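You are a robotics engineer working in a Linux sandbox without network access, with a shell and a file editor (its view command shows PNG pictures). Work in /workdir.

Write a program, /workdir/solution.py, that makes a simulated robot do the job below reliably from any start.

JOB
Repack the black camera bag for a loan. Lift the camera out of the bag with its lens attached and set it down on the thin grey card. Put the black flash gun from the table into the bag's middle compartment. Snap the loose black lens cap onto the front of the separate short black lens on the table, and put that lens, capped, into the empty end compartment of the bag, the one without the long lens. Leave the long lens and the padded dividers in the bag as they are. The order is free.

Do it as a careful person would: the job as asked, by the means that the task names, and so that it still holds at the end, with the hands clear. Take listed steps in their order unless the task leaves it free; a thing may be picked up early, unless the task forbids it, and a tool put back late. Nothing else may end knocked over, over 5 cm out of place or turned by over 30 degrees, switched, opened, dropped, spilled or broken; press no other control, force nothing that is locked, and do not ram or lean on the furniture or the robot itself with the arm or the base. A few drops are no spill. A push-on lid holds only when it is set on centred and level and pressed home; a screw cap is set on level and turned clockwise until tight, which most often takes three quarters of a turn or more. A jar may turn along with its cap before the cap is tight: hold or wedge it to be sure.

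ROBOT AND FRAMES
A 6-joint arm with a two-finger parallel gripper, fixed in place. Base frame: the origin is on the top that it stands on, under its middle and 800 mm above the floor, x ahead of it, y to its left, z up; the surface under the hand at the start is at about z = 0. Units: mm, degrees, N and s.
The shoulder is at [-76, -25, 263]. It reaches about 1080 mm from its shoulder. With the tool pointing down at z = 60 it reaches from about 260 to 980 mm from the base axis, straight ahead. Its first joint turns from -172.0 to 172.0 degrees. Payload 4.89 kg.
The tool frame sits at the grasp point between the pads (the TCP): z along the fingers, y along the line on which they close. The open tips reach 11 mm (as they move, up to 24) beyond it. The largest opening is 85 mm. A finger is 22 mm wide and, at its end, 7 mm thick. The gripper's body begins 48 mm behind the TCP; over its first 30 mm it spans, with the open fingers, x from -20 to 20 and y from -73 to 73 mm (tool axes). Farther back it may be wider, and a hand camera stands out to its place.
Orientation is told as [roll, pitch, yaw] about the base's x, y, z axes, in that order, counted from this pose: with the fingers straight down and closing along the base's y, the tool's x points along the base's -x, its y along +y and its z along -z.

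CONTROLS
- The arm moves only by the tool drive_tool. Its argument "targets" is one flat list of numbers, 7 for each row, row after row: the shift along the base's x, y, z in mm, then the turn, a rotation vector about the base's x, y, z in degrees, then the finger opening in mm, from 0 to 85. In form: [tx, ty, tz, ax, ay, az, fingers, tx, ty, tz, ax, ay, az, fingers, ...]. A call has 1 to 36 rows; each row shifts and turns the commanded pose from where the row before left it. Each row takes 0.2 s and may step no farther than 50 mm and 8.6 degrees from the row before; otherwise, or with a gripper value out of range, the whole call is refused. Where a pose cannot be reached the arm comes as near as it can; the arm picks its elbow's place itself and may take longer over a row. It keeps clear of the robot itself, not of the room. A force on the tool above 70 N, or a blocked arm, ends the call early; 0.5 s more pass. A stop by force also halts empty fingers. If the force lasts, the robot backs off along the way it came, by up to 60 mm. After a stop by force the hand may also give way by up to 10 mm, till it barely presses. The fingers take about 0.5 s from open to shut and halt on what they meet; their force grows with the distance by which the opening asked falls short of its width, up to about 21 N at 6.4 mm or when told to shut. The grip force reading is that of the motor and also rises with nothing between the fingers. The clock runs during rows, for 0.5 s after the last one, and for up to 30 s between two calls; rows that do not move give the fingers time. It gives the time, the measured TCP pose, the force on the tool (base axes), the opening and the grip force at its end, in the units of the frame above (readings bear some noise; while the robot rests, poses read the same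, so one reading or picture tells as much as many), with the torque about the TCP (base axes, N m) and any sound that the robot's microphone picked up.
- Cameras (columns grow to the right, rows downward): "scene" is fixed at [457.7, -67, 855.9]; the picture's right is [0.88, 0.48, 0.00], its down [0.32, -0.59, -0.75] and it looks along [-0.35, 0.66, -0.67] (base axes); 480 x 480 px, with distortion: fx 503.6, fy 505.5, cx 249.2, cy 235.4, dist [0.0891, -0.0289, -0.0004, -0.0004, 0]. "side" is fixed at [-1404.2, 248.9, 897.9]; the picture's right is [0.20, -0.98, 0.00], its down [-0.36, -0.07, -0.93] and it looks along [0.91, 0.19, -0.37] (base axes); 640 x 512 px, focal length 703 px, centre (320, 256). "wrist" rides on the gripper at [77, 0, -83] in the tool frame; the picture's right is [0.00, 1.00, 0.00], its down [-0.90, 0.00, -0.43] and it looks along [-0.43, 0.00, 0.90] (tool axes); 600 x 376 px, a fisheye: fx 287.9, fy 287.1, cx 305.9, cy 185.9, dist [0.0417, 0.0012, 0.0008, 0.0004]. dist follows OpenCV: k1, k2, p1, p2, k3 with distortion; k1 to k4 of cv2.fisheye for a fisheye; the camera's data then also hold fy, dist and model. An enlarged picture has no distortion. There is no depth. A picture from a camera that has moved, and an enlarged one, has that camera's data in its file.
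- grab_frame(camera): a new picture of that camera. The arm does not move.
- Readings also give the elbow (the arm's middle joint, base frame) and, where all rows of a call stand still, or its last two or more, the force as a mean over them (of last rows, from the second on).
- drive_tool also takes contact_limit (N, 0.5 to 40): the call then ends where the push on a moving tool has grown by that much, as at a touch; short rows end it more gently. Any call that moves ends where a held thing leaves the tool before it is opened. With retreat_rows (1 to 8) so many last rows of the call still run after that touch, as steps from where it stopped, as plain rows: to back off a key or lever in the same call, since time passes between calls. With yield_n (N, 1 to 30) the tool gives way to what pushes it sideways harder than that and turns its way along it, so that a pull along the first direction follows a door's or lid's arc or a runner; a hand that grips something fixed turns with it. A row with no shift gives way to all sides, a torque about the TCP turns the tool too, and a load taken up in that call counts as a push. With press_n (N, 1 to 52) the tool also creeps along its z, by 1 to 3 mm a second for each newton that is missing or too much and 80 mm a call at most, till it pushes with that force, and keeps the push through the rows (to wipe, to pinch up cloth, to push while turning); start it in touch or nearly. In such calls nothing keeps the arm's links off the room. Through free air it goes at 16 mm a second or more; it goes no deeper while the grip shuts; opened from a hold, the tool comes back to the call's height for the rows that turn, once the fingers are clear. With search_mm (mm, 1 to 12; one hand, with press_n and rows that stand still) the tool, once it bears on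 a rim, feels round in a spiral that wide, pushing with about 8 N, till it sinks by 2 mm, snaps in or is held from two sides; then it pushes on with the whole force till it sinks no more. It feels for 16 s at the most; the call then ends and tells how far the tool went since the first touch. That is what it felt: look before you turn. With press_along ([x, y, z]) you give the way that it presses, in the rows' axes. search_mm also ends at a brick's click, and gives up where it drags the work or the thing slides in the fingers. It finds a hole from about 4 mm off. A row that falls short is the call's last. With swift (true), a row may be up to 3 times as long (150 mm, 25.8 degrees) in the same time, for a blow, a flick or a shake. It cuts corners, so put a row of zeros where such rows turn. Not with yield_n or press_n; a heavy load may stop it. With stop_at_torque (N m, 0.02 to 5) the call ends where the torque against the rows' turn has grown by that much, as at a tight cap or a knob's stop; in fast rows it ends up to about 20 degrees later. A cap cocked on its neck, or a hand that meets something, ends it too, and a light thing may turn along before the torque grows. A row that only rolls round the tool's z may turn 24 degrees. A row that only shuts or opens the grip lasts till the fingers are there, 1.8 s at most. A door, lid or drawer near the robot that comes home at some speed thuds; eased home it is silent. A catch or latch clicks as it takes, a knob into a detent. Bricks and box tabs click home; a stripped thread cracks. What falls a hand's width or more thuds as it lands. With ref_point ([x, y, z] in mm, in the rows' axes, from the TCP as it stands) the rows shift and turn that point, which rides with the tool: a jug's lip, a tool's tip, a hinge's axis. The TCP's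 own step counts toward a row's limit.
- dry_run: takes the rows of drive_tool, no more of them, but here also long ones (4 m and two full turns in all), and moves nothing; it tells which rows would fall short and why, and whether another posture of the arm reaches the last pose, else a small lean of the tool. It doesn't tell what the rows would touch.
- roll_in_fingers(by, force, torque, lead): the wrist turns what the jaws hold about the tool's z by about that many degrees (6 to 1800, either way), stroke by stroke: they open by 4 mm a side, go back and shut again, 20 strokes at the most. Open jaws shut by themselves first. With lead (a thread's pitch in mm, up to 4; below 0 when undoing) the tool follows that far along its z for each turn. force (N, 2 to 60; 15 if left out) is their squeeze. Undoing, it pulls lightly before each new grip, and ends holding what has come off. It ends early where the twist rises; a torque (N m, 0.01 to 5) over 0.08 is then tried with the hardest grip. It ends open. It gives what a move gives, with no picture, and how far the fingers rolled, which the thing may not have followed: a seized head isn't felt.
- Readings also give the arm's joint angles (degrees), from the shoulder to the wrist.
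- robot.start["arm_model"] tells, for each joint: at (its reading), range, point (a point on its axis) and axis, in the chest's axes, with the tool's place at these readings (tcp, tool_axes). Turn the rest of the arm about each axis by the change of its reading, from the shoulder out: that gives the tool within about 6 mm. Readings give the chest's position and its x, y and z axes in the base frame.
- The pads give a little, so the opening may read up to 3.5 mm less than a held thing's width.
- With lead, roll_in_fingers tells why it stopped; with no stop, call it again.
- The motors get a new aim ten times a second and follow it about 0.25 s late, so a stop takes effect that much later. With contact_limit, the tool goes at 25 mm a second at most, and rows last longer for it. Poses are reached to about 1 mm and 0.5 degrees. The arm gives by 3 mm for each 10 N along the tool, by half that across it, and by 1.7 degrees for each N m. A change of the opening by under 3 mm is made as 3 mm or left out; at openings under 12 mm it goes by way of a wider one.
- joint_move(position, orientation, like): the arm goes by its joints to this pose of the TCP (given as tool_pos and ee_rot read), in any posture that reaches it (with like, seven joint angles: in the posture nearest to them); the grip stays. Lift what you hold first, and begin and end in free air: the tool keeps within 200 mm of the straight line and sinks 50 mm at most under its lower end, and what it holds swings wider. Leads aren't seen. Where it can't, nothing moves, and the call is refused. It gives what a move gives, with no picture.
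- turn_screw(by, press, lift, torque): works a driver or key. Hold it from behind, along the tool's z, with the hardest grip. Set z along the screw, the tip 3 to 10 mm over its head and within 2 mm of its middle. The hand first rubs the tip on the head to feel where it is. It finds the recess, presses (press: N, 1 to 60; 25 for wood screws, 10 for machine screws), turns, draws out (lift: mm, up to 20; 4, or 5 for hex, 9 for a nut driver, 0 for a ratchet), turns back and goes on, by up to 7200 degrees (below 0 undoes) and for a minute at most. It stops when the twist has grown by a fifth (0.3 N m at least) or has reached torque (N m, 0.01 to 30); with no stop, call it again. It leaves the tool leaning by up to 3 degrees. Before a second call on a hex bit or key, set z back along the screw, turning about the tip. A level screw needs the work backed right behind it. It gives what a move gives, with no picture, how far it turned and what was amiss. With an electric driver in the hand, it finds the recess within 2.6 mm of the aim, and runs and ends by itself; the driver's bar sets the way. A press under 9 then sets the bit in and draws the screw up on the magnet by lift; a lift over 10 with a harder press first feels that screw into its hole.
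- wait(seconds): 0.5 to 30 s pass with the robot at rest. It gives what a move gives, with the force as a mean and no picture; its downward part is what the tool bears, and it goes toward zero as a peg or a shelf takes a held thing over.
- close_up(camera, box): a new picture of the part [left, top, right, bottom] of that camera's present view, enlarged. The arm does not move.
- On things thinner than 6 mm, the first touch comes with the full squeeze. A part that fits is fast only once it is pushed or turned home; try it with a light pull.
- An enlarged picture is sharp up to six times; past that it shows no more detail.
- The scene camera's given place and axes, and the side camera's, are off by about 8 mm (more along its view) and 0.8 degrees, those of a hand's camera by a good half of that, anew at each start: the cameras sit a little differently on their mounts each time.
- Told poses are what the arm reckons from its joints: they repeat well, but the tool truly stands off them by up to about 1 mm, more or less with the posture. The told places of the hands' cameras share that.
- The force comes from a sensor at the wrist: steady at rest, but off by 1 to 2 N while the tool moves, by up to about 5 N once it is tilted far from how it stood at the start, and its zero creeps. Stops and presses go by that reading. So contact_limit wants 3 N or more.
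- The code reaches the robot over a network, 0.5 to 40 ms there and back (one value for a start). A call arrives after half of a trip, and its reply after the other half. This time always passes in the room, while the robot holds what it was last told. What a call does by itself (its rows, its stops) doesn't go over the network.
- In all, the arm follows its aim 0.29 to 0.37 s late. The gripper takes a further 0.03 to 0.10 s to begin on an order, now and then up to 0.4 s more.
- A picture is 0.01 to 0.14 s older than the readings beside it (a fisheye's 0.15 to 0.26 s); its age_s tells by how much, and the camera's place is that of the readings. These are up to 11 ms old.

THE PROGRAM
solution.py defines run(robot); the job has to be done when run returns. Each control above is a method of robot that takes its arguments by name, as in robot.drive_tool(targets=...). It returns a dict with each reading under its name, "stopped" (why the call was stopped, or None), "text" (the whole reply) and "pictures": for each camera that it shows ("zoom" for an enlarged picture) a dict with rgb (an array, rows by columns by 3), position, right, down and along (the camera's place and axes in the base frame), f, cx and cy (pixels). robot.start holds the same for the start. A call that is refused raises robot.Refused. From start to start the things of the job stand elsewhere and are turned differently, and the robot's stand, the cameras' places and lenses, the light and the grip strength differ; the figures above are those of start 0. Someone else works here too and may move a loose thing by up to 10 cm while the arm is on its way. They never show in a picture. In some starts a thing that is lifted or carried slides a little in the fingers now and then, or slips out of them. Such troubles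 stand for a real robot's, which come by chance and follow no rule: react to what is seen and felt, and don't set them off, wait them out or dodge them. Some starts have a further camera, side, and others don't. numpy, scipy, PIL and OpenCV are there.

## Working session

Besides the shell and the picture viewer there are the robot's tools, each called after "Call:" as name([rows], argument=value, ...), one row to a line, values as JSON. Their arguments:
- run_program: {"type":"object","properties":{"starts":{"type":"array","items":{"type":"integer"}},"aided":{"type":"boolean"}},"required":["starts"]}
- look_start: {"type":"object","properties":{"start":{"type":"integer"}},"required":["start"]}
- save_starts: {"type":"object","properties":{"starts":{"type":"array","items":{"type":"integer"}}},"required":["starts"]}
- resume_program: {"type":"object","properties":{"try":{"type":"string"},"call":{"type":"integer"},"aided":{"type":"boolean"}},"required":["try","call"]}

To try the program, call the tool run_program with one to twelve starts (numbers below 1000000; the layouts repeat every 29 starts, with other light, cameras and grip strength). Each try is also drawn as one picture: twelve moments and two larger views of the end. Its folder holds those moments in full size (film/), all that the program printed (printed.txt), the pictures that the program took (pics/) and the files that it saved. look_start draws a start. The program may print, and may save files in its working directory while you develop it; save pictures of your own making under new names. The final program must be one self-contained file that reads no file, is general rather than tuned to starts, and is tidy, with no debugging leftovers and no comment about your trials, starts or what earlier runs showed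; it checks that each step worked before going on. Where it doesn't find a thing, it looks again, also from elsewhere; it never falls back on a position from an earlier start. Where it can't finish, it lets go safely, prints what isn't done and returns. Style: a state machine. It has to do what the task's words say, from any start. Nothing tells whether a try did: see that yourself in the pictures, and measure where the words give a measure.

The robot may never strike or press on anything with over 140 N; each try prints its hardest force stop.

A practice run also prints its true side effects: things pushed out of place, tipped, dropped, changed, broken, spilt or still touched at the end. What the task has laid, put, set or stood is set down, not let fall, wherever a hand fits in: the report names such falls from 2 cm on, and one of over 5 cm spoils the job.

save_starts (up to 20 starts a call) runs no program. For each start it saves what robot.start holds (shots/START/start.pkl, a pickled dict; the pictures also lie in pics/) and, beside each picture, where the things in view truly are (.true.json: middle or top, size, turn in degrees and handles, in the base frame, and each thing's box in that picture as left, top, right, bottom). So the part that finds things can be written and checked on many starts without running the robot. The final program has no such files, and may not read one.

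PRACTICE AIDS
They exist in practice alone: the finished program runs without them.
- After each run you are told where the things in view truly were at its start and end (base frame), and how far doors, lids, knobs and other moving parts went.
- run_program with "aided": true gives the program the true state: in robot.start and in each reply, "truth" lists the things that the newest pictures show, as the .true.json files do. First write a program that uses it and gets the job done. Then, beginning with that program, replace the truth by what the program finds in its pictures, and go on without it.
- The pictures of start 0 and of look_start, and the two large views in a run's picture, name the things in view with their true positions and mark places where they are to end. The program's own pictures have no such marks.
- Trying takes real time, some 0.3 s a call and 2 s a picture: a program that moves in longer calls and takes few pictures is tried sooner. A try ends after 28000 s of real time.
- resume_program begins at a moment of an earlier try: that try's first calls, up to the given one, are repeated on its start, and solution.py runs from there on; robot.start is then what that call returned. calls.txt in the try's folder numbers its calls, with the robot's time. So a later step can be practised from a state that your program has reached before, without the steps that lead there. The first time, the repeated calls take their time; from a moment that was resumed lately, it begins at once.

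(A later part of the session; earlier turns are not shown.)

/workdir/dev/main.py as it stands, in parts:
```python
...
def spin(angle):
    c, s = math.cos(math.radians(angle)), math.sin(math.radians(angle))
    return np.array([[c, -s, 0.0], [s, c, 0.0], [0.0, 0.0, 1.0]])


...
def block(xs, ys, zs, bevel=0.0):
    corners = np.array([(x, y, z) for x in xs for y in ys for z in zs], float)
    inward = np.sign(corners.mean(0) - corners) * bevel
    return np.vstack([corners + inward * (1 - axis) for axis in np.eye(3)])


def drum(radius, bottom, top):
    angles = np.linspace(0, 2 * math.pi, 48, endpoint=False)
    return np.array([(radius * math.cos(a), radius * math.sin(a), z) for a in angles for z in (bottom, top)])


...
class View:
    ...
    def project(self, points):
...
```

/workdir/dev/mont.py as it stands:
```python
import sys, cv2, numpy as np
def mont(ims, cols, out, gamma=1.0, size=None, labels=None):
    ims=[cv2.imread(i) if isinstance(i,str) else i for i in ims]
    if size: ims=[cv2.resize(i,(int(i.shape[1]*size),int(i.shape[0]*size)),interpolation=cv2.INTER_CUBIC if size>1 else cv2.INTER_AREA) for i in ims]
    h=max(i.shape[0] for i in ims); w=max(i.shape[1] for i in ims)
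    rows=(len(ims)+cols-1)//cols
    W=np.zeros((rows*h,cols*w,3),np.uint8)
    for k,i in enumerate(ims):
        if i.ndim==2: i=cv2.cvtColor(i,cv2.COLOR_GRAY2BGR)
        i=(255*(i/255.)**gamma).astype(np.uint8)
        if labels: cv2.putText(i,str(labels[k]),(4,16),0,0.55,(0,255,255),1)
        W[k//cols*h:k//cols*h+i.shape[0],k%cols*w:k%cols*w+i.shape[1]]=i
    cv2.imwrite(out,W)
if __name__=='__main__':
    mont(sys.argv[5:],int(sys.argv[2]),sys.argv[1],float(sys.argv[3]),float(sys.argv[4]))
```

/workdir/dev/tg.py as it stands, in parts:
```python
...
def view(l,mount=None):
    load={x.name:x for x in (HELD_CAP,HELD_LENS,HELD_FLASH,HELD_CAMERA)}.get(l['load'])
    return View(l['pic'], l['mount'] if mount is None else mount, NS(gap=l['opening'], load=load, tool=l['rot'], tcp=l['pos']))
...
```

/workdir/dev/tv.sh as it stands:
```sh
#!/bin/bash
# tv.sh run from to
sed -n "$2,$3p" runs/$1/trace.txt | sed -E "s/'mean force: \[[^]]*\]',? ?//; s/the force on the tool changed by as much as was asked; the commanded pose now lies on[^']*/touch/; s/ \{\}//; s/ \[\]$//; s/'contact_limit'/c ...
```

Call:
run_program(starts=[21,22,23,24,25,26,27,28], aided=true)

```text
start 21: the program ran to its end; ended at 173 s after 98 calls; force stops 0; side effects: none; picture: runs/026_start21/film.png
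truly, at the start (base frame, mm): reflex camera middle [758.0, 380.0, 74.0], turned 176.0 degrees; grey card middle [385.0, 452.0, 1.0], turned -123.0 degrees; flash gun middle [649.0, 647.0, 30.0], turned -101.0 degrees; fixed telephoto lens middle [404.0, 123.0, 42.0], turned 9.0 degrees; zip pull middle [661.0, 179.0, 231.0], turned -129.0 degrees; zip pull middle [747.0, 159.0, 205.0], turned -115.0 degrees; focus ring middle [404.0, 123.0, 51.0], turned to 0.0 degrees (shut 0.0, open 150.0)
truly, at the end (base frame, mm): reflex camera middle [739.0, 328.0, 85.0], turned 115.0 degrees; grey card middle [385.0, 452.0, 1.0], turned -123.0 degrees; flash gun middle [650.0, 647.0, 30.0], turned -102.0 degrees; middle bag compartment top [792.0, 354.0, 10.0], turned -135.0 degrees; fixed telephoto lens middle [404.0, 123.0, 42.0], turned 11.0 degrees; flash battery door middle [644.0, 635.0, 61.0], turned to -0.0 degrees (shut 0.0, open 120.0); flash lock wheel middle [633.0, 609.0, 30.0], turned to 0.0 degrees (shut 0.0, open 120.0); flash head middle [671.0, 695.0, 30.0], turned to 0.0 degrees (shut 0.0, open 90.0); left divider tab middle [778.0, 451.0, 74.0], turned to 1.2 degrees (shut -70.0, open 70.0); zoom sleeve middle [836.0, 459.0, 100.0], slid to -0.1 (shut 0.0, open -30.0); mode dial middle [739.0, 331.0, 126.0], turned to 0.1 degrees (shut 0.0, open 180.0); long zoom lens middle [847.0, 455.0, 85.0], turned -118.0 degrees; up arrow key middle [717.0, 309.0, 116.0], slid to -0.0 (shut 0.0, open 2.0); right divider front hook tape middle [666.0, 319.0, 76.0], turned to 12.6 degrees (shut -25.0, open 25.0); left arrow key middle [714.0, 308.0, 108.0], slid to -0.0 (shut 0.0, open 2.0); middle info key middle [715.0, 304.0, 112.0], slid to -0.0 (shut 0.0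, open 2.0)
truly, parts that move: focus ring turns from 0 (shut) to 150 (open) degrees: 0 at the start, 0 to 0.2 on the way, 0.2 at the end; card door turns from 0 (shut) to 120 (open) degrees: -0 at the start, -0 to -0 on the way, -0 at the end; battery door turns from 0 (shut) to 110 (open) degrees: 0 at the start, 0 to 0 on the way, -0 at the end; right divider tab turns from -70 (shut) to 70 (open) degrees: 0 at the start, -52.7 to 0 on the way, -51.4 at the end; zoom ring turns from 0 (shut) to 70 (open) degrees: 0 at the start, 0 to 0.2 on the way, 0.2 at the end; mode dial turns from 0 (shut) to 180 (open) degrees: 0 at the start, 0 to 0.1 on the way, 0.1 at the end; fixed telephoto aperture ring turns from 0 (shut) to 45 (open) degrees: 0 at the start, 0 to 0 on the way, 0 at the end; flash lock wheel turns from 0 (shut) to 120 (open) degrees: 0 at the start, 0 to 0 on the way, 0 at the end
in hand [-1.4, -0.8, 20.8] [0.57, 0.89]; on lens [0.2, 0.1, 0.5]; overhang 0 [0.81]; 12; dot [-0.4, -0.6] bag [789.2, 351.1, 0.0, 315.4]; DROP camera [639.0, 390.0, 369.0] SET_CAMERA: the camera slipped out of the fingers
PICK_LENS: the short lens slid in the fingers
DROP short lens [407.0, 128.0, 86.0] PICK_FLASH: the flash gun slipped out of the fingers
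heard  snap

start 22: the program ran to its end; ended at 191 s after 105 calls; force stops 0; side effects: flash was dropped, not set down; picture: runs/026_start22/film.png
truly, at the start (base frame, mm): reflex camera middle [793.0, 416.0, 74.0], turned 176.0 degrees; grey card middle [361.0, 482.0, 1.0], turned -57.0 degrees; flash gun middle [685.0, 682.0, 30.0], turned -101.0 degrees; fixed telephoto lens middle [465.0, 129.0, 42.0], turned -79.0 degrees
truly, at the end (base frame, mm): reflex camera middle [797.0, 417.0, 74.0], turned -178.0 degrees; grey card middle [361.0, 482.0, 1.0], turned -57.0 degrees; flash gun middle [614.0, 616.0, 32.0], turned 106.0 degrees; fixed telephoto lens middle [469.0, 131.0, 42.0], turned -77.0 degrees; flash lock wheel middle [605.0, 657.0, 32.0], turned to 0.0 degrees (shut 0.0, open 120.0); flash head middle [626.0, 564.0, 32.0], turned to 0.3 degrees (shut 0.0, open 90.0); card door middle [774.0, 425.0, 136.0], turned to -0.0 degrees (shut 0.0, open 120.0); flash battery door middle [611.0, 628.0, 1.0], turned to 0.1 degrees (shut 0.0, open 120.0); mode dial middle [802.0, 446.0, 103.0], turned to 0.0 degrees (shut 0.0, open 180.0); left divider front hook tape middle [807.0, 497.0, 76.0], turned to 1.6 degrees (shut -25.0, open 25.0); left divider tab middle [814.0, 485.0, 76.0], turned to -2.0 degrees (shut -70.0, open 70.0); battery door middle [772.0, 384.0, 115.0], turned to 0.0 degrees (shut 0.0, open 110.0); right divider tab middle [736.0, 399.0, 76.0], turned to -0.0 degrees (shut -70.0, open 70.0); shutter button middle [829.0, 423.0, 118.0], slid to -0.0 (shut 0.0, open 2.0); camera power switch middle [828.0, 420.0, 118.0], turned to 0.0 degrees (shut 0.0, open 35.0); battery door latch middle [791.0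, 372.0, 118.0], slid to 0.0 (shut 0.0, open 4.0)
truly, parts that move: card door turns from 0 (shut) to 120 (open) degrees: -0 at the start, -0 to -0 on the way, -0 at the end; battery door turns from 0 (shut) to 110 (open) degrees: 0 at the start, 0 to 0 on the way, 0 at the end; right divider tab turns from -70 (shut) to 70 (open) degrees: 0 at the start, -0.7 to 0 on the way, -0 at the end; zoom ring turns from 0 (shut) to 70 (open) degrees: 0 at the start, 0 to 0.1 on the way, 0.1 at the end; mode dial turns from 0 (shut) to 180 (open) degrees: 0 at the start, 0 to 0 on the way, 0 at the end; focus ring turns from 0 (shut) to 150 (open) degrees: 0 at the start, 0 to 0.7 on the way, 0.7 at the end; fixed telephoto aperture ring turns from 0 (shut) to 45 (open) degrees: 0 at the start, 0 to 0 on the way, 0 at the end; flash battery door turns from 0 (shut) to 120 (open) degrees: -0 at the start, -0 to 0.1 on the way, 0.1 at the end
in hand [-0.9, 0.2, 20.4] [0.54, 0.94]; on lens [0.7, 0.2, 1.0]; overhang 0 [0.87]; 12; 24; dot [-0.5, -0.3] bag [824.0, 385.3, 0.0, 315.2]; DROP camera [795.0, 412.0, 224.0] LIFT_CAMERA: the camera slipped out of the fingers
DROP short lens [467.0, 134.0, 216.0] STOW_LENS: the short lens slipped out of the fingers
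DROP flash gun [778.0, 445.0, 340.0] STOW_FLASH: the flash gun slipped out of the fingers
heard  snap

start 23: the program ran to its end; ended at 237 s after 123 calls; force stops 0; side effects: camera was dropped, not set down; reflex camera was let fall 12 cm into its place; picture: runs/026_start23/film.png
truly, at the start (base frame, mm): reflex camera middle [267.0, 805.0, 74.0], turned -139.0 degrees; grey card middle [29.0, 636.0, 1.0], turned -92.0 degrees; flash gun middle [2.0, 917.0, 30.0], turned -56.0 degrees; fixed telephoto lens middle [265.0, 416.0, 42.0], turned 45.0 degrees; right bag compartment top [328.0, 667.0, 12.0], turned -90.0 degrees; zip pull middle [341.0, 594.0, 231.0], turned -84.0 degrees; zip pull middle [212.0, 620.0, 60.0], turned -169.0 degrees
truly, at the end (base frame, mm): reflex camera middle [264.0, 801.0, 74.0], turned -125.0 degrees; grey card middle [29.0, 636.0, 1.0], turned -92.0 degrees; flash gun middle [1.0, 917.0, 30.0], turned -59.0 degrees; fixed telephoto lens middle [244.0, 431.0, 33.0], turned -29.0 degrees; right bag compartment top [328.0, 667.0, 12.0], turned -90.0 degrees; flash battery door middle [6.0, 905.0, 61.0], turned to -0.0 degrees (shut 0.0, open 120.0); flash lock wheel middle [16.0, 878.0, 30.0], turned to 0.0 degrees (shut 0.0, open 120.0); card door middle [243.0, 788.0, 136.0], turned to -0.0 degrees (shut 0.0, open 120.0); flash head middle [-18.0, 966.0, 30.0], turned to 0.4 degrees (shut 0.0, open 90.0); mode dial middle [244.0, 823.0, 103.0], turned to 0.0 degrees (shut 0.0, open 180.0); right divider front hook tape middle [226.0, 755.0, 76.0], turned to 0.0 degrees (shut -25.0, open 25.0); left divider tab middle [232.0, 868.0, 76.0], turned to -1.8 degrees (shut -70.0, open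 70.0); battery door middle [274.0, 761.0, 115.0], turned to 0.0 degrees (shut 0.0, open 110.0); right divider tab middle [238.0, 752.0, 76.0], turned to -0.0 degrees (shut -70.0, open 70.0); camera power switch middle [281.0, 827.0, 118.0], turned to 0.0 degrees (shut 0.0, open 35.0); battery door latch middle [295.0, 768.0, 118.0], slid to 0.0 (shut 0.0, open 4.0)
truly, parts that move: card door turns from 0 (shut) to 120 (open) degrees: -0 at the start, -0 to -0 on the way, -0 at the end; battery door turns from 0 (shut) to 110 (open) degrees: 0 at the start, 0 to 0 on the way, 0 at the end; mode dial turns from 0 (shut) to 180 (open) degrees: 0 at the start, 0 to 0 on the way, 0 at the end; right divider tab turns from -70 (shut) to 70 (open) degrees: 0 at the start, -0.4 to 0 on the way, -0 at the end; zoom ring turns from 0 (shut) to 70 (open) degrees: 0 at the start, 0 to 0.2 on the way, 0.2 at the end; focus ring turns from 0 (shut) to 150 (open) degrees: 0 at the start, 0 to 3.4 on the way, 2.8 at the end; fixed telephoto aperture ring turns from 0 (shut) to 45 (open) degrees: 0 at the start, 0 to 0 on the way, 0 at the end; flash battery door turns from 0 (shut) to 120 (open) degrees: -0 at the start, -0 to -0 on the way, -0 at the end
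in hand [-1.0, 0.7, 21.5] [0.55, 0.94]; on lens [-0.5, -0.1, 0.0]; overhang 0 [0.84]; 12; 24; dot [0.1, -0.4] bag [309.4, 805.8, 0.0, 0.2]; DROP camera [258.0, 786.0, 333.0] LIFT_CAMERA: the camera slipped out of the fingers
PICK_LENS: the short lens slid in the fingers
DROP short lens [306.0, 615.0, 345.0] STOW_LENS: the short lens slipped out of the fingers
DROP flash gun [6.0, 906.0, 340.0] STOW_FLASH: the flash gun slipped out of the fingers
heard  snap

start 24: the program ran to its end; ended at 200 s after 105 calls; force stops 0; side effects: camera was dropped, not set down; flash was dropped, not set down; reflex camera was let fall 11 cm into its place; picture: runs/026_start24/film.png
truly, at the start (base frame, mm): reflex camera middle [758.0, 380.0, 74.0], turned 176.0 degrees; grey card middle [479.0, 590.0, 1.0], turned 134.0 degrees; flash gun middle [649.0, 647.0, 30.0], turned -101.0 degrees; fixed telephoto lens middle [441.0, 112.0, 42.0], turned -174.0 degrees; zip pull middle [661.0, 179.0, 231.0], turned -129.0 degrees
truly, at the end (base frame, mm): reflex camera middle [758.0, 359.0, 76.0], turned 149.0 degrees; grey card middle [479.0, 590.0, 1.0], turned 134.0 degrees; flash gun middle [671.0, 617.0, 30.0], turned -117.0 degrees; fixed telephoto lens middle [378.0, 10.0, 46.0], turned -126.0 degrees; flash battery door middle [662.0, 608.0, 61.0], turned to -0.0 degrees (shut 0.0, open 120.0); flash lock wheel middle [643.0, 586.0, 30.0], turned to 0.0 degrees (shut 0.0, open 120.0); flash head middle [707.0, 656.0, 30.0], turned to 0.0 degrees (shut 0.0, open 90.0); left divider front hook tape middle [772.0, 462.0, 76.0], turned to 0.9 degrees (shut -25.0, open 25.0); card door middle [747.0, 356.0, 143.0], turned to -0.0 degrees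 (shut 0.0, open 120.0); right arrow key middle [734.0, 363.0, 118.0], slid to -0.0 (shut 0.0, open 2.0); up arrow key middle [736.0, 369.0, 111.0], slid to -0.0 (shut 0.0, open 2.0); left divider tab middle [778.0, 450.0, 76.0], turned to -1.1 degrees (shut -70.0, open 70.0); mode dial middle [764.0, 385.0, 108.0], turned to 0.0 degrees (shut 0.0, open 180.0); down arrow key middle [730.0, 358.0, 111.0], slid to -0.0 (shut 0.0, open 2.0); left arrow key middle [732.0, 364.0, 105.0], slid to -0.0 (shut 0.0, open 2.0); erase button middle [725.0, 346.0, 119.0], slid to -0.0 (shut 0.0, open 2.0)
truly, parts that move: card door turns from 0 (shut) to 120 (open) degrees: -0 at the start, -0 to -0 on the way, -0 at the end; battery door turns from 0 (shut) to 110 (open) degrees: 0 at the start, 0 to 0 on the way, 0 at the end; right divider tab turns from -70 (shut) to 70 (open) degrees: 0 at the start, -19.9 to 0 on the way, -19.8 at the end; zoom ring turns from 0 (shut) to 70 (open) degrees: 0 at the start, 0 to 0.1 on the way, 0.1 at the end; mode dial turns from 0 (shut) to 180 (open) degrees: 0 at the start, 0 to 0 on the way, 0 at the end; focus ring turns from 0 (shut) to 150 (open) degrees: 0 at the start, 0 to 0.4 on the way, 0.4 at the end; fixed telephoto aperture ring turns from 0 (shut) to 45 (open) degrees: 0 at the start, 0 to 0 on the way, 0 at the end; flash lock wheel turns from 0 (shut) to 120 (open) degrees: 0 at the start, 0 to 0 on the way, 0 at the end
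in hand [-1.0, -0.7, 21.4] [0.57, 0.97]; on lens [0.3, 0.7, 0.2]; overhang 0 [0.83]; 12; 24; 36; dot [-0.6, -0.5] bag [788.8, 350.8, 0.0, 315.1]; DROP camera [704.0, 371.0, 368.0] LIFT_CAMERA: the camera slipped out of the fingers
DROP short lens [649.0, 226.0, 345.0] STOW_LENS: the short lens slipped out of the fingers
DROP flash gun [677.0, 561.0, 341.0] STOW_FLASH: the flash gun slipped out of the fingers
heard  snap

start 25: the program ran to its end; ended at 198 s after 104 calls; force stops 0; side effects: prime lens was dropped, not set down; flash was dropped, not set down; picture: runs/026_start25/film.png
truly, at the start (base frame, mm): reflex camera middle [758.0, 380.0, 74.0], turned 176.0 degrees; grey card middle [313.0, 423.0, 1.0], turned -135.0 degrees; flash gun middle [649.0, 647.0, 30.0], turned -101.0 degrees; fixed telephoto lens middle [424.0, 138.0, 42.0], turned 13.0 degrees
truly, at the end (base frame, mm): reflex camera middle [748.0, 379.0, 73.0], turned -170.0 degrees; grey card middle [313.0, 423.0, 1.0], turned -135.0 degrees; flash gun middle [679.0, 558.0, 30.0], turned -94.0 degrees; fixed telephoto lens middle [678.0, 221.0, 67.0], turned -108.0 degrees; card door middle [723.0, 383.0, 136.0], turned to -0.0 degrees (shut 0.0, open 120.0); flash battery door middle [675.0, 546.0, 61.0], turned to -0.0 degrees (shut 0.0, open 120.0); mode dial middle [746.0, 409.0, 102.0], turned to 0.0 degrees (shut 0.0, open 180.0); shutter button middle [778.0, 392.0, 118.0], slid to -0.0 (shut 0.0, open 2.0); left divider front hook tape middle [772.0, 462.0, 76.0], turned to 0.9 degrees (shut -25.0, open 25.0); camera power switch middle [778.0, 388.0, 118.0], turned to 0.0 degrees (shut 0.0, open 35.0); flash lock wheel middle [667.0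, 518.0, 30.0], turned to 0.0 degrees (shut 0.0, open 120.0); left divider tab middle [779.0, 450.0, 76.0], turned to -1.0 degrees (shut -70.0, open 70.0); flash head middle [695.0, 609.0, 30.0], turned to 0.1 degrees (shut 0.0, open 90.0); zoom sleeve middle [839.0, 452.0, 105.0], slid to -0.1 (shut 0.0, open -30.0); battery door middle [729.0, 342.0, 115.0], turned to 0.0 degrees (shut 0.0, open 110.0); battery door latch middle [750.0, 334.0, 118.0], slid to 0.0 (shut 0.0, open 4.0)
truly, parts that move: card door turns from 0 (shut) to 120 (open) degrees: -0 at the start, -0 to -0 on the way, -0 at the end; battery door turns from 0 (shut) to 110 (open) degrees: 0 at the start, 0 to 0 on the way, 0 at the end; right divider tab turns from -70 (shut) to 70 (open) degrees: 0 at the start, -7.4 to 0 on the way, -6 at the end; zoom ring turns from 0 (shut) to 70 (open) degrees: 0 at the start, 0 to 0.1 on the way, 0.1 at the end; mode dial turns from 0 (shut) to 180 (open) degrees: 0 at the start, 0 to 0 on the way, 0 at the end; focus ring turns from 0 (shut) to 150 (open) degrees: 0 at the start, 0 to 0.4 on the way, 0.4 at the end; fixed telephoto aperture ring turns from 0 (shut) to 45 (open) degrees: 0 at the start, 0 to 0 on the way, 0 at the end; flash lock wheel turns from 0 (shut) to 120 (open) degrees: 0 at the start, 0 to 0 on the way, 0 at the end
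in hand [-0.6, -1.2, 21.5] [0.57, 0.95]; on lens [0.1, 0.1, 0.2]; overhang 0 [0.84]; 12; 24; dot [-0.7, -0.5] bag [789.2, 351.1, 0.0, 315.3]; DROP camera [733.0, 372.0, 350.0] LIFT_CAMERA: the camera slipped out of the fingers
DROP short lens [737.0, 270.0, 345.0] STOW_LENS: the short lens slipped out of the fingers
DROP flash gun [699.0, 512.0, 340.0] STOW_FLASH: the flash gun slipped out of the fingers
heard  snap

start 26: the program ran to its end; ended at 201 s after 105 calls; force stops 0; side effects: camera was dropped, not set down; flash was dropped, not set down; reflex camera was let fall 26 cm into its place; picture: runs/026_start26/film.png
truly, at the start (base frame, mm): reflex camera middle [793.0, 416.0, 74.0], turned 176.0 degrees; grey card middle [310.0, 431.0, 1.0], turned -15.0 degrees; flash gun middle [685.0, 682.0, 30.0], turned -101.0 degrees; fixed telephoto lens middle [466.0, 156.0, 42.0], turned 57.0 degrees
truly, at the end (base frame, mm): reflex camera middle [428.0, 524.0, 39.0], turned -57.0 degrees; grey card middle [310.0, 431.0, 1.0], turned -15.0 degrees; flash gun middle [597.0, 585.0, 19.0], turned 29.0 degrees; fixed telephoto lens middle [465.0, 157.0, 42.0], turned 56.0 degrees; flash lock wheel middle [576.0, 622.0, 19.0], turned to 0.0 degrees (shut 0.0, open 120.0); flash battery door middle [618.0, 612.0, 19.0], turned to 0.0 degrees (shut 0.0, open 120.0); battery door latch middle [425.0, 583.0, 64.0], slid to 0.0 (shut 0.0, open 4.0); zoom ring middle [486.0, 547.0, 37.0], turned to 1.2 degrees (shut 0.0, open 70.0); standard zoom lens middle [482.0, 545.0, 38.0], turned -57.0 degrees; flash head middle [623.0, 539.0, 19.0], turned to 0.6 degrees (shut 0.0, open 90.0); battery door middle [408.0, 569.0, 70.0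], turned to -0.0 degrees (shut 0.0, open 110.0); left divider front hook tape middle [807.0, 497.0, 76.0], turned to 1.7 degrees (shut -25.0, open 25.0); left divider tab middle [814.0, 485.0, 76.0], turned to -2.1 degrees (shut -70.0, open 70.0); card door middle [375.0, 566.0, 38.0], turned to 0.0 degrees (shut 0.0, open 120.0); camera power switch middle [422.0, 566.0, 5.0], turned to 0.0 degrees (shut 0.0, open 35.0); shutter button middle [421.0, 565.0, 3.0], slid to 0.3 (shut 0.0, open 2.0)
truly, parts that move: card door turns from 0 (shut) to 120 (open) degrees: -0 at the start, -0 to -0 on the way, 0 at the end; battery door turns from 0 (shut) to 110 (open) degrees: 0 at the start, 0 to 0 on the way, -0 at the end; zoom ring turns from 0 (shut) to 70 (open) degrees: 0 at the start, 0 to 1.2 on the way, 1.2 at the end; zoom sleeve slides from 0 (shut) to -30 (open) mm: -0 at the start, -0.1 to -0 on the way, -0.1 at the end; mode dial turns from 0 (shut) to 180 (open) degrees: 0 at the start, 0 to 0 on the way, 0 at the end; right divider tab turns from -70 (shut) to 70 (open) degrees: 0 at the start, -0.2 to 0 on the way, -0 at the end; focus ring turns from 0 (shut) to 150 (open) degrees: 0 at the start, 0 to 0 on the way, 0 at the end; fixed telephoto aperture ring turns from 0 (shut) to 45 (open) degrees: 0 at the start, 0 to 0 on the way, 0 at the end
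in hand [-0.9, -0.2, 22.0] [0.57, 0.97]; on lens [0.1, 0.6, -0.1]; overhang 0 [0.82]; 12; 24; dot [-0.4, -0.5] bag [824.0, 386.4, 0.0, 315.2]; DROP camera [451.0, 414.0, 369.0] SET_CAMERA: the camera slipped out of the fingers
DROP short lens [468.0, 160.0, 215.0] STOW_LENS: the short lens slipped out of the fingers
DROP flash gun [777.0, 445.0, 340.0] STOW_FLASH: the flash gun slipped out of the fingers
heard  snap

start 27: the program ran to its end; ended at 183 s after 98 calls; force stops 0; side effects: camera was dropped, not set down; reflex camera was let fall 16 cm into its place; picture: runs/026_start27/film.png
truly, at the start (base frame, mm): reflex camera middle [793.0, 416.0, 74.0], turned 176.0 degrees; grey card middle [310.0, 428.0, 1.0], turned -78.0 degrees; flash gun middle [685.0, 682.0, 30.0], turned -101.0 degrees; fixed telephoto lens middle [498.0, 181.0, 42.0], turned -28.0 degrees; zip pull middle [696.0, 214.0, 231.0], turned -129.0 degrees
truly, at the end (base frame, mm): reflex camera middle [787.0, 396.0, 76.0], turned 147.0 degrees; grey card middle [310.0, 428.0, 1.0], turned -78.0 degrees; flash gun middle [875.0, 370.0, 121.0], turned -32.0 degrees; fixed telephoto lens middle [499.0, 179.0, 42.0], turned -27.0 degrees; right bag compartment top [739.0, 275.0, 12.0], turned -135.0 degrees; tablet strap middle [908.0, 312.0, 197.0], its own corners [[900.0, 337.0, 126.0], [869.0, 304.0, 127.0], [919.0, 284.0, 259.0], [956.0, 306.0, 268.0]], 54% lying open; flash head middle [882.0, 395.0, 167.0], turned to 0.0 degrees (shut 0.0, open 90.0); card door middle [777.0, 393.0, 143.0], turned to -0.0 degrees (shut 0.0, open 120.0); zip pull middle [696.0, 214.0, 231.0], turned -129.0 degrees; zip pull middle [783.0, 194.0, 205.0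], turned -115.0 degrees; camera bag middle [851.0, 378.0, 138.0]; battery door middle [774.0, 356.0, 116.0], turned to 0.0 degrees (shut 0.0, open 110.0); battery door latch middle [794.0, 345.0, 114.0], slid to 0.0 (shut 0.0, open 4.0); erase button middle [754.0, 384.0, 119.0], slid to -0.0 (shut 0.0, open 2.0); right arrow key middle [764.0, 400.0, 118.0], slid to -0.0 (shut 0.0, open 2.0); camera power switch middle [826.0, 397.0, 114.0], turned to 0.0 degrees (shut 0.0, open 35.0)
truly, parts that move: card door turns from 0 (shut) to 120 (open) degrees: -0 at the start, -0 to -0 on the way, -0 at the end; battery door turns from 0 (shut) to 110 (open) degrees: 0 at the start, 0 to 0 on the way, 0 at the end; right divider tab turns from -70 (shut) to 70 (open) degrees: 0 at the start, -0.7 to 9.3 on the way, 9.3 at the end; zoom ring turns from 0 (shut) to 70 (open) degrees: 0 at the start, 0 to 0.1 on the way, 0.1 at the end; mode dial turns from 0 (shut) to 180 (open) degrees: 0 at the start, 0 to 0 on the way, 0 at the end; focus ring turns from 0 (shut) to 150 (open) degrees: 0 at the start, 0 to 0.1 on the way, 0.1 at the end; fixed telephoto aperture ring turns from 0 (shut) to 45 (open) degrees: 0 at the start, 0 to 0 on the way, 0 at the end; zoom sleeve slides from 0 (shut) to -30 (open) mm: -0 at the start, -0.4 to -0 on the way, -0.4 at the end
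in hand [-1.6, -0.3, 22.2] [0.55, 0.97]; on lens [0.0, -0.6, -0.2]; overhang 0 [0.86]; 12; 24; 36; dot [-0.2, -0.4] bag [824.4, 385.5, 0.0, 315.2]; DROP camera [739.0, 406.0, 368.0] LIFT_CAMERA: the camera slipped out of the fingers
PICK_LENS: the short lens slid in the fingers
DROP flash gun [810.0, 369.0, 335.0] STOW_FLASH: the flash gun slipped out of the fingers
heard  snap

start 28: the program ran to its end; ended at 196 s after 104 calls; force stops 0; side effects: none; picture: runs/026_start28/film.png
truly, at the start (base frame, mm): reflex camera middle [758.0, 380.0, 74.0], turned 176.0 degrees; grey card middle [385.0, 475.0, 1.0], turned 132.0 degrees; flash gun middle [649.0, 647.0, 30.0], turned -101.0 degrees; fixed telephoto lens middle [438.0, 73.0, 42.0], turned -178.0 degrees; zip pull middle [661.0, 179.0, 231.0], turned -129.0 degrees; zip pull middle [747.0, 159.0, 205.0], turned -115.0 degrees
truly, at the end (base frame, mm): reflex camera middle [807.0, 342.0, 114.0], turned 133.0 degrees; grey card middle [385.0, 475.0, 1.0], turned 132.0 degrees; flash gun middle [629.0, 650.0, 30.0], turned -106.0 degrees; fixed telephoto lens middle [528.0, 49.0, 33.0], turned -108.0 degrees; flash battery door middle [623.0, 639.0, 61.0], turned to -0.0 degrees (shut 0.0, open 120.0); flash lock wheel middle [610.0, 613.0, 30.0], turned to 0.0 degrees (shut 0.0, open 120.0); flash head middle [653.0, 697.0, 30.0], turned to 0.3 degrees (shut 0.0, open 90.0); left divider front hook tape middle [772.0, 462.0, 75.0], turned to 0.6 degrees (shut -25.0, open 25.0); left divider tab middle [778.0, 450.0, 75.0], turned to -0.7 degrees (shut -70.0, open 70.0); zoom sleeve middle [838.0, 453.0, 103.0], slid to -0.1 (shut 0.0, open -30.0); right divider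 tab middle [696.0, 357.0, 74.0], turned to -3.7 degrees (shut -70.0, open 70.0); long zoom lens middle [849.0, 449.0, 87.0], turned -132.0 degrees; zip pull middle [959.0, 465.0, 234.0], turned 36.0 degrees; camera bag middle [816.0, 342.0, 138.0]; left padded divider middle [842.0, 390.0, 77.0], turned -135.0 degrees; zip pull middle [588.0, 289.0, 60.0], turned 146.0 degrees
truly, parts that move: card door turns from 0 (shut) to 120 (open) degrees: -0 at the start, -0 to -0 on the way, -0 at the end; battery door turns from 0 (shut) to 110 (open) degrees: 0 at the start, 0 to 0 on the way, 0 at the end; right divider tab turns from -70 (shut) to 70 (open) degrees: 0 at the start, -3.8 to 0 on the way, -3.7 at the end; zoom ring turns from 0 (shut) to 70 (open) degrees: 0 at the start, 0 to 0.7 on the way, 0.7 at the end; mode dial turns from 0 (shut) to 180 (open) degrees: 0 at the start, 0 to 0 on the way, 0 at the end; focus ring turns from 0 (shut) to 150 (open) degrees: 0 at the start, 0 to 0.3 on the way, 0.3 at the end; fixed telephoto aperture ring turns from 0 (shut) to 45 (open) degrees: 0 at the start, 0 to 0 on the way, 0 at the end; flash lock wheel turns from 0 (shut) to 120 (open) degrees: 0 at the start, 0 to 0 on the way, 0 at the end
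in hand [-0.9, -0.0, 20.8] [0.57, 0.95]; on lens [0.1, -0.1, 1.7]; overhang 0 [0.84]; 12; dot [-0.4, -0.5] bag [789.9, 351.5, 0.0, 315.2]; DROP camera [654.0, 387.0, 368.0] SET_CAMERA: the camera slipped out of the fingers
DROP short lens [442.0, 78.0, 312.0] STOW_LENS: the short lens slipped out of the fingers
DROP flash gun [646.0, 638.0, 221.0] STOW_FLASH: the flash gun slipped out of the fingers
heard  snap
```

```bash
cd /workdir && for s in 21 23 27; do echo "== $s"; grep -n "pick_lens" runs/026_start$s/trace.txt | head -9 | cut -d: -f1 | (read a; dev/tv.sh 026_start$s $((a+3)) $((a+9)) 170); done; python3 - <<'E'
import pickle,cv2,numpy as np,sys
sys.path.insert(0,'dev')
from mont import mont
ims=[];labs=[]
for s,names in ((21,'reflex camera'),(28,'reflex camera'),(26,'reflex camera'),(24,'reflex camera')):
    L=pickle.load(open(f'runs/026_start{s}/log.pkl','rb'))
    idx=[i for i,l in enumerate(L) if l['tag'].split(' ')[1]=='']
    for i in idx[2:4]:
        ims.append(L[i]['pic']['rgb'][...,::-1].copy()); labs.append(f'{s} {i}')
    print(s,idx,L[idx[3]]['truth']['reflex camera'],L[idx[3]]['truth'].get('standard zoom lens'))
mont(ims,2,'/workdir/pics/m.png',0.55,1.0,labs)
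E
```

```text
== 21
64 pick_lens grab_frame
65 pick_lens t=122.3 n=12 {cl: 5} p=[407.2, 127.3, 56.6] r=[-0.2, -13.9, -120.1] F=[-1.3, -0.8, -1.0] w=85.2
66 pick_lens t=124.1 n=2 p=[406.9, 127.4, 56.6] r=[-0.2, -14.0, -120.1] F=[-0.8, -1.0, -0.3] w=66.8
67 pick_lens t=126.2 n=5 p=[406.7, 127.6, 86.6] r=[-0.2, -14.1, -120.1] F=[-0.3, -1.0, -1.7] w=59.5
68 recover t=128.6 n=9 {cl: 5} p=[406.7, 127.6, 86.5] r=[-0.1, -14.2, -120.1] F=[0.4, -1.1, -1.8] w=59.5
69 recover t=129.6 n=2 p=[407.4, 126.7, 86.6] r=[0.1, -13.8, -120.2] F=[-0.5, -0.7, -1.3] w=69.2
70 recover t=131.6 n=7 p=[407.0, 126.7, 169.8] r=[0.1, -13.8, -120.2] F=[-0.1, -0.8, -1.7] w=69.2
== 23
67 pick_lens grab_frame
68 pick_lens t=137.5 n=13 {cl: 5} p=[262.1, 421.2, 56.9] r=[-0.2, -13.8, -60.0] F=[-0.4, 0.5, 0.6] w=85.2
69 pick_lens t=139.5 n=2 p=[262.0, 421.1, 57.2] r=[-0.6, -14.0, -59.9] F=[-2.8, -0.3, 1.1] w=66.9
70 pick_lens t=141.9 n=5 p=[262.2, 420.6, 85.3] r=[-0.2, -14.0, -60.0] F=[-0.3, 0.6, -3.5] w=59.7
71 recover t=143.0 n=8 {cl: 5} p=[262.2, 420.7, 85.0] r=[-0.1, -14.0, -60.0] F=[-0.8, -0.1, 0.9] w=59.7 ['stopped in row 3: touch']
72 recover t=144.1 n=2 p=[262.1, 420.7, 85.0] r=[-0.1, -14.0, -60.0] F=[-0.3, 0.5, 0.6] w=69.9
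73 recover t=146.2 n=7 p=[262.0, 420.7, 169.5] r=[-0.1, -14.0, -60.0] F=[0.0, 0.3, 0.6] w=70.5
== 27
64 pick_lens grab_frame
65 pick_lens t=130.0 n=13 {cl: 5} p=[501.4, 183.6, 57.2] r=[0.3, -14.0, -120.3] F=[-0.6, -0.5, -0.1] w=85.3
66 pick_lens t=131.9 n=2 p=[501.3, 183.8, 57.2] r=[0.2, -14.0, -120.3] F=[-0.5, -1.3, 0.6] w=66.7
67 pick_lens t=134.2 n=5 p=[501.2, 183.5, 87.6] r=[0.2, -14.1, -120.3] F=[-0.7, -1.5, 2.1] w=60.0
68 recover t=135.2 n=9 {cl: 5} p=[501.3, 183.6, 87.5] r=[0.2, -14.1, -120.4] F=[-0.3, -0.4, 0.2] w=60.0 ['stopped in row 2: touch']
69 recover t=136.2 n=2 p=[501.3, 183.5, 87.5] r=[-0.3, -14.1, -120.2] F=[-0.4, -1.0, -0.9] w=70.5
70 recover t=138.3 n=7 p=[501.2, 183.5, 169.8] r=[-0.2, -13.9, -119.7] F=[-0.7, -0.6, -0.7] w=70.5
21 [12, 13, 14, 15, 24, 25, 26, 27] {'name': 'reflex camera', 'centre': [739.0, 328.0, 85.0], 'size': [123.0, 84.0, 70.0], 'yaw': 115.0, 'tilt': 111, 'foot_top_z': [3.0, 167.0]} {'name': 'standard zoom lens', 'centre': [741.0, 332.0, 297.0], 'size': [65.0, 65.0, 86.0], 'yaw': 64.0, 'tilt': 91, 'foot_top_z': [262.0, 332.0]}
28 [12, 13, 14, 15, 19, 20, 21, 22, 26, 27, 28, 29] {'name': 'reflex camera', 'centre': [807.0, 342.0, 114.0], 'size': [123.0, 84.0, 70.0], 'yaw': 133.0, 'tilt': 167, 'foot_top_z': [64.0, 165.0]} {'name': 'standard zoom lens', 'centre': [741.0, 333.0, 295.0], 'size': [65.0, 65.0, 86.0], 'yaw': 48.0, 'tilt': 90, 'foot_top_z': [259.0, 330.0]}
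26 [12, 13, 14, 15, 19, 20, 21, 22, 26, 27, 28, 29] {'name': 'reflex camera', 'centre': [428.0, 524.0, 39.0], 'size': [123.0, 84.0, 70.0], 'yaw': -57.0, 'tilt': 100, 'foot_top_z': [-20.0, 98.0]} {'name': 'standard zoom lens', 'centre': [482.0, 545.0, 38.0], 'size': [65.0, 65.0, 86.0], 'yaw': -57.0, 'tilt': 100, 'foot_top_z': [-8.0, 83.0]}
24 [12, 13, 14, 15, 19, 20, 21, 22, 26, 27, 28, 29] {'name': 'reflex camera', 'centre': [758.0, 359.0, 76.0], 'size': [123.0, 84.0, 70.0], 'yaw': 149.0, 'tilt': 104, 'foot_top_z': [8.0, 144.0]} {'name': 'standard zoom lens', 'centre': [794.0, 336.0, 91.0], 'size': [65.0, 65.0, 86.0], 'yaw': 125.0, 'tilt': 91, 'foot_top_z': [57.0, 124.0]}
```

View /workdir/pics/m.png

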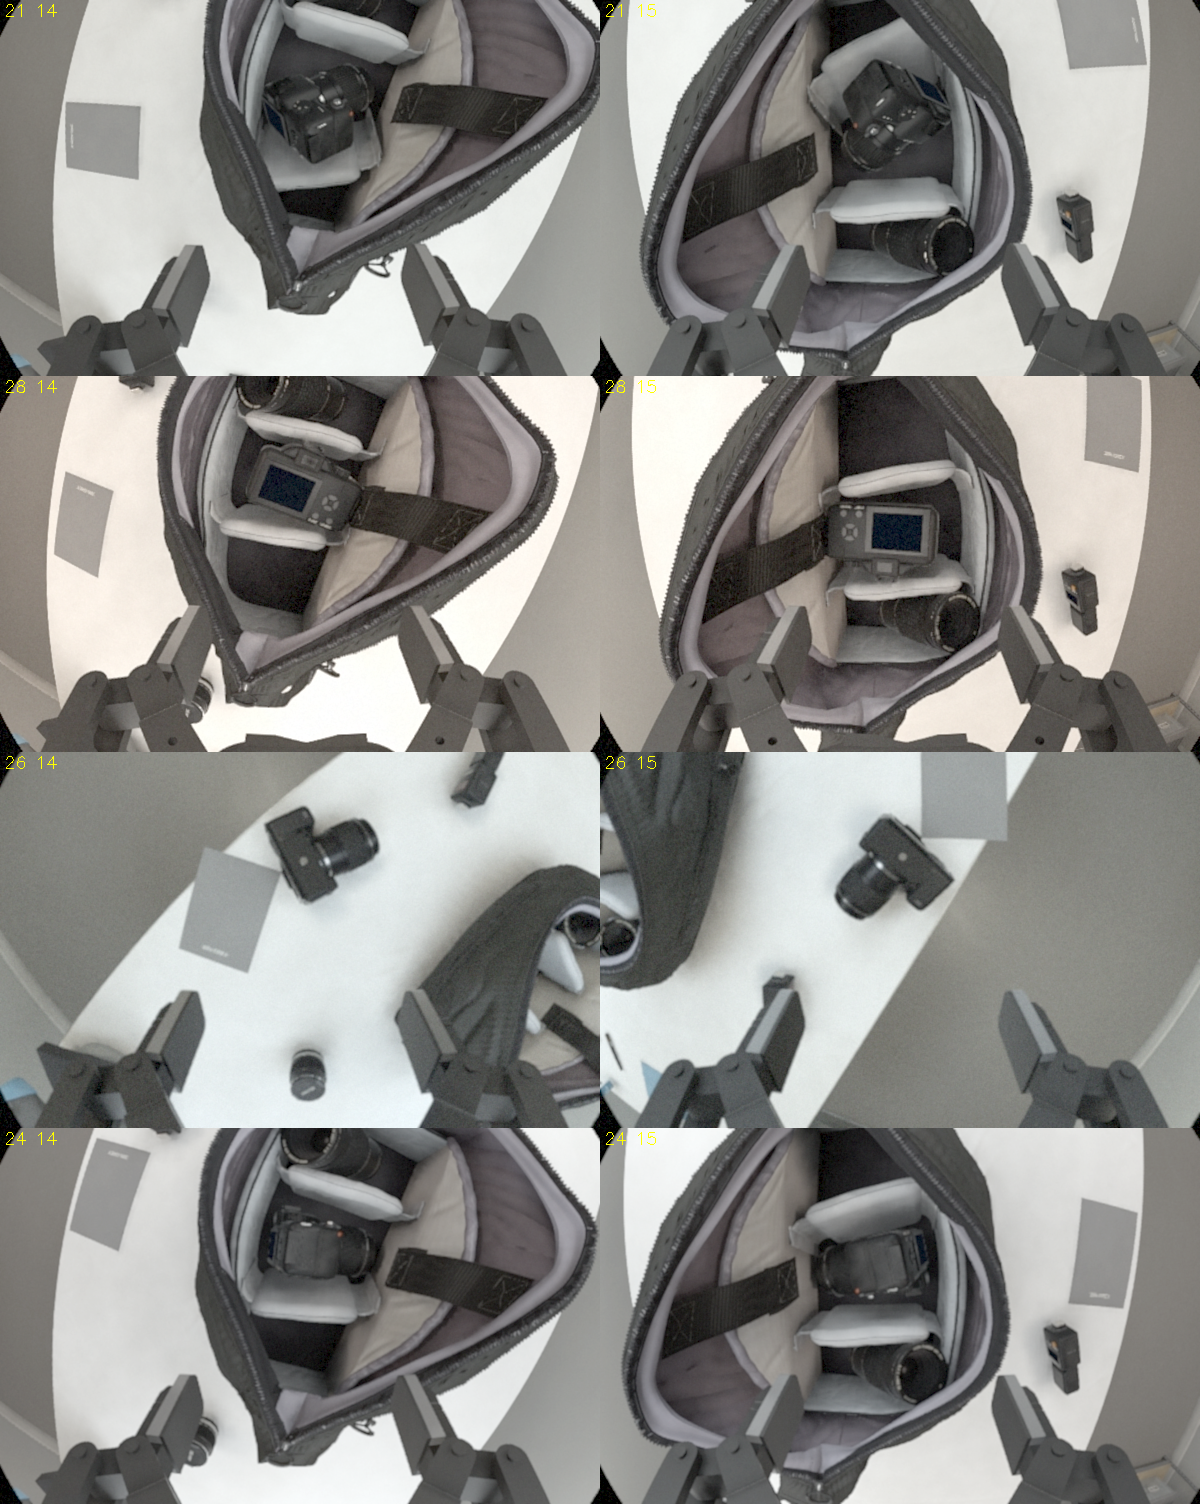

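```bash
cd /workdir && cat > dev/trest.py <<'E'
import sys,pickle,glob; sys.path.insert(0,'/workdir/dev')
from tg import *
def bar(r,a,b): return drum(r,a,b)[:,[0,2,1]]+(3,0,50)
P=np.vstack([block((-22,38),(-35,12),(0,107),4), block((-25,38),(-34,32),(89,123),7), block((-45,-20),(-36,19),(28,69),6), bar(33,10,85), bar(29,85,97)])
rng=np.random.default_rng(0)
for com in ((5,9,58),):
    Q=P-com
    from collections import Counter
    C=Counter()
    for _ in range(1500):
        d=rng.normal(size=3); d/=np.linalg.norm(d); h=(Q@d).max(); step=0.1
        for it in range(900):
            e=d+rng.normal(size=3)*0.03; e/=np.linalg.norm(e); g=(Q@e).max()
            if g<h: d,h=e,g
        C[(tuple((np.round(d*8)/8).tolist()))]+=1
        C[('d',tuple((np.round(d*8)/8).tolist()))]=(d.round(2).tolist(),round(h,1))
    for k,n in sorted(((k,n) for k,n in C.items() if k[0]!='d'),key=lambda kn:-kn[1])[:14]: print(n,C[('d',k)])
seen={}
for d in sorted(glob.glob('runs/02[2-6]_*')):
    L=pickle.load(open(d+'/log.pkl','rb'))
    for l in L:
        T=l['truth']
        if 'flash gun' in T and 'flash head' in T and abs(T['flash gun']['centre'][2]-30)<1:
            c=np.array(T['flash gun']['centre']); hd=np.array(T['flash head']['centre'])-c
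            yaw=math.degrees(math.atan2(hd[1],hd[0]))
            for k,t in T.items():
                if 'centre' in t and np.linalg.norm(np.array(t['centre'])-c)<80 and k not in seen and 'flash gun'!=k:
                    seen[k]=((np.array(t['centre'])-(c[0],c[1],0))@spin(yaw)).round(0).tolist(),t.get('moves'),t.get('shut_open')
for k,v in seen.items(): print(k,v)
E
python3 dev/trest.py; python3 - <<'E'
import pickle
for s in (22,23,24,25,26,28):
    L=pickle.load(open(f'/workdir/runs/026_start{s}/log.pkl','rb'))
    T=L[-1]['truth']
    print(s,[ (k[:6],T[k]['centre'],T[k]['yaw'],T[k]['tilt']) for k in ('reflex camera','fixed telephoto lens','flash gun')], T.get('fifty-five millimetre lens cap',{}).get('centre'))
E
```

```text
503 ([1.0, 0.0, -0.0], np.float64(33.0))
257 ([0.01, -1.0, 0.0], np.float64(44.5))
120 ([-0.0, 0.21, -0.98], np.float64(56.5))
116 ([-0.94, 0.0, 0.35], np.float64(48.6))
116 ([-0.76, 0.2, -0.62], np.float64(53.7))
109 ([-0.93, 0.23, 0.3], np.float64(48.8))
66 ([-0.0, 0.52, 0.85], np.float64(63.8))
64 ([-0.0, 0.0, 1.0], np.float64(65.0))
58 ([-0.98, 0.2, 0.0], np.float64(49.8))
28 ([-0.0, 1.0, 0.0], np.float64(88.0))
27 ([-1.0, 0.0, 0.0], np.float64(50.0))
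15 ([-0.79, 0.0, -0.61], np.float64(54.3))
14 ([-0.67, -0.68, 0.29], np.float64(61.7))
6 ([-0.63, -0.63, -0.46], np.float64(66.9))
flash battery door ([-14.0, 1.0, 61.0], 'turns', [0.0, 120.0])
flash lock wheel ([-42.0, 0.0, 30.0], 'turns', [0.0, 120.0])
flash head ([53.0, -0.0, 30.0], 'turns', [0.0, 90.0])
flash test button ([-24.0, -21.0, 45.0], 'slides', [0.0, 2.0])
22 [('reflex', [797.0, 417.0, 74.0], -178.0, 90), ('fixed ', [469.0, 131.0, 42.0], -77.0, 0), ('flash ', [614.0, 616.0, 32.0], 106.0, 90)] [469.0, 131.0, 87.0]
23 [('reflex', [264.0, 801.0, 74.0], -125.0, 90), ('fixed ', [244.0, 431.0, 33.0], -29.0, 90), ('flash ', [1.0, 917.0, 30.0], -59.0, 90)] [223.0, 392.0, 33.0]
24 [('reflex', [758.0, 359.0, 76.0], 149.0, 104), ('fixed ', [378.0, 10.0, 46.0], -126.0, 35), ('flash ', [671.0, 617.0, 30.0], -117.0, 90)] [394.0, -10.0, 83.0]
25 [('reflex', [748.0, 379.0, 73.0], -170.0, 90), ('fixed ', [678.0, 221.0, 67.0], -108.0, 144), ('flash ', [679.0, 558.0, 30.0], -94.0, 90)] [424.0, 138.0, 116.0]
26 [('reflex', [428.0, 524.0, 39.0], -57.0, 100), ('fixed ', [465.0, 157.0, 42.0], 56.0, 0), ('flash ', [597.0, 585.0, 19.0], 29.0, 90)] [465.0, 157.0, 87.0]
28 [('reflex', [807.0, 342.0, 114.0], 133.0, 167), ('fixed ', [528.0, 49.0, 33.0], -108.0, 90), ('flash ', [629.0, 650.0, 30.0], -106.0, 90)] [571.0, 35.0, 33.0]
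```

```bash
cd /workdir && python3 - <<'E'
import pickle,cv2,numpy as np,sys
sys.path.insert(0,'dev')
from tg import *
from mont import mont
ims=[];labs=[]
for s,name,k in ((24,'fixed telephoto lens',7),(25,'fixed telephoto lens',6),(25,'fixed telephoto lens',7),(28,'fixed telephoto lens',7),(23,'fixed telephoto lens',7),(24,'flash gun',11),(25,'flash gun',11),(26,'flash gun',11),(22,'flash gun',11)):
    L=pickle.load(open(f'runs/026_start{s}/log.pkl','rb'))
    idx=[i for i,l in enumerate(L) if l['tag'].split(' ')[1]=='']
    l=L[idx[k]]; v=view(l); c=v.project(np.array(l['truth'][name]['centre'])).astype(int)
    im=cv2.copyMakeBorder(l['pic']['rgb'][...,::-1].copy(),100,100,100,100,0)[c[1]:c[1]+200,c[0]:c[0]+200]
    ims.append(cv2.resize(im,None,fx=2,fy=2,interpolation=cv2.INTER_CUBIC)); labs.append(f'{s} {idx[k]}')
    print(s,[(L[i]['truth'][name]['centre'],L[i]['truth'][name]['tilt']) for i in idx[k//4*4:k//4*4+4]])
mont(ims,3,'/workdir/pics/m.png',0.55,1.0,labs)
E
```

```text
24 [([378.0, 10.0, 46.0], 35), ([378.0, 10.0, 46.0], 35), ([378.0, 10.0, 46.0], 35), ([378.0, 10.0, 46.0], 35)]
25 [([678.0, 221.0, 67.0], 144), ([678.0, 221.0, 67.0], 144), ([678.0, 221.0, 67.0], 144), ([678.0, 221.0, 67.0], 144)]
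25 [([678.0, 221.0, 67.0], 144), ([678.0, 221.0, 67.0], 144), ([678.0, 221.0, 67.0], 144), ([678.0, 221.0, 67.0], 144)]
28 [([528.0, 49.0, 33.0], 90), ([528.0, 49.0, 33.0], 90), ([528.0, 49.0, 33.0], 90), ([528.0, 49.0, 33.0], 90)]
23 [([244.0, 431.0, 33.0], 90), ([244.0, 431.0, 33.0], 90), ([244.0, 431.0, 33.0], 90), ([244.0, 431.0, 33.0], 90)]
24 [([671.0, 617.0, 30.0], 90), ([671.0, 617.0, 30.0], 90), ([671.0, 617.0, 30.0], 90), ([671.0, 617.0, 30.0], 90)]
25 [([679.0, 558.0, 30.0], 90), ([679.0, 558.0, 30.0], 90), ([679.0, 558.0, 30.0], 90), ([679.0, 558.0, 30.0], 90)]
26 [([597.0, 585.0, 19.0], 90), ([597.0, 585.0, 19.0], 90), ([597.0, 585.0, 19.0], 90), ([597.0, 585.0, 19.0], 90)]
22 [([614.0, 616.0, 32.0], 90), ([614.0, 616.0, 32.0], 90), ([614.0, 616.0, 32.0], 90), ([614.0, 616.0, 32.0], 90)]
```

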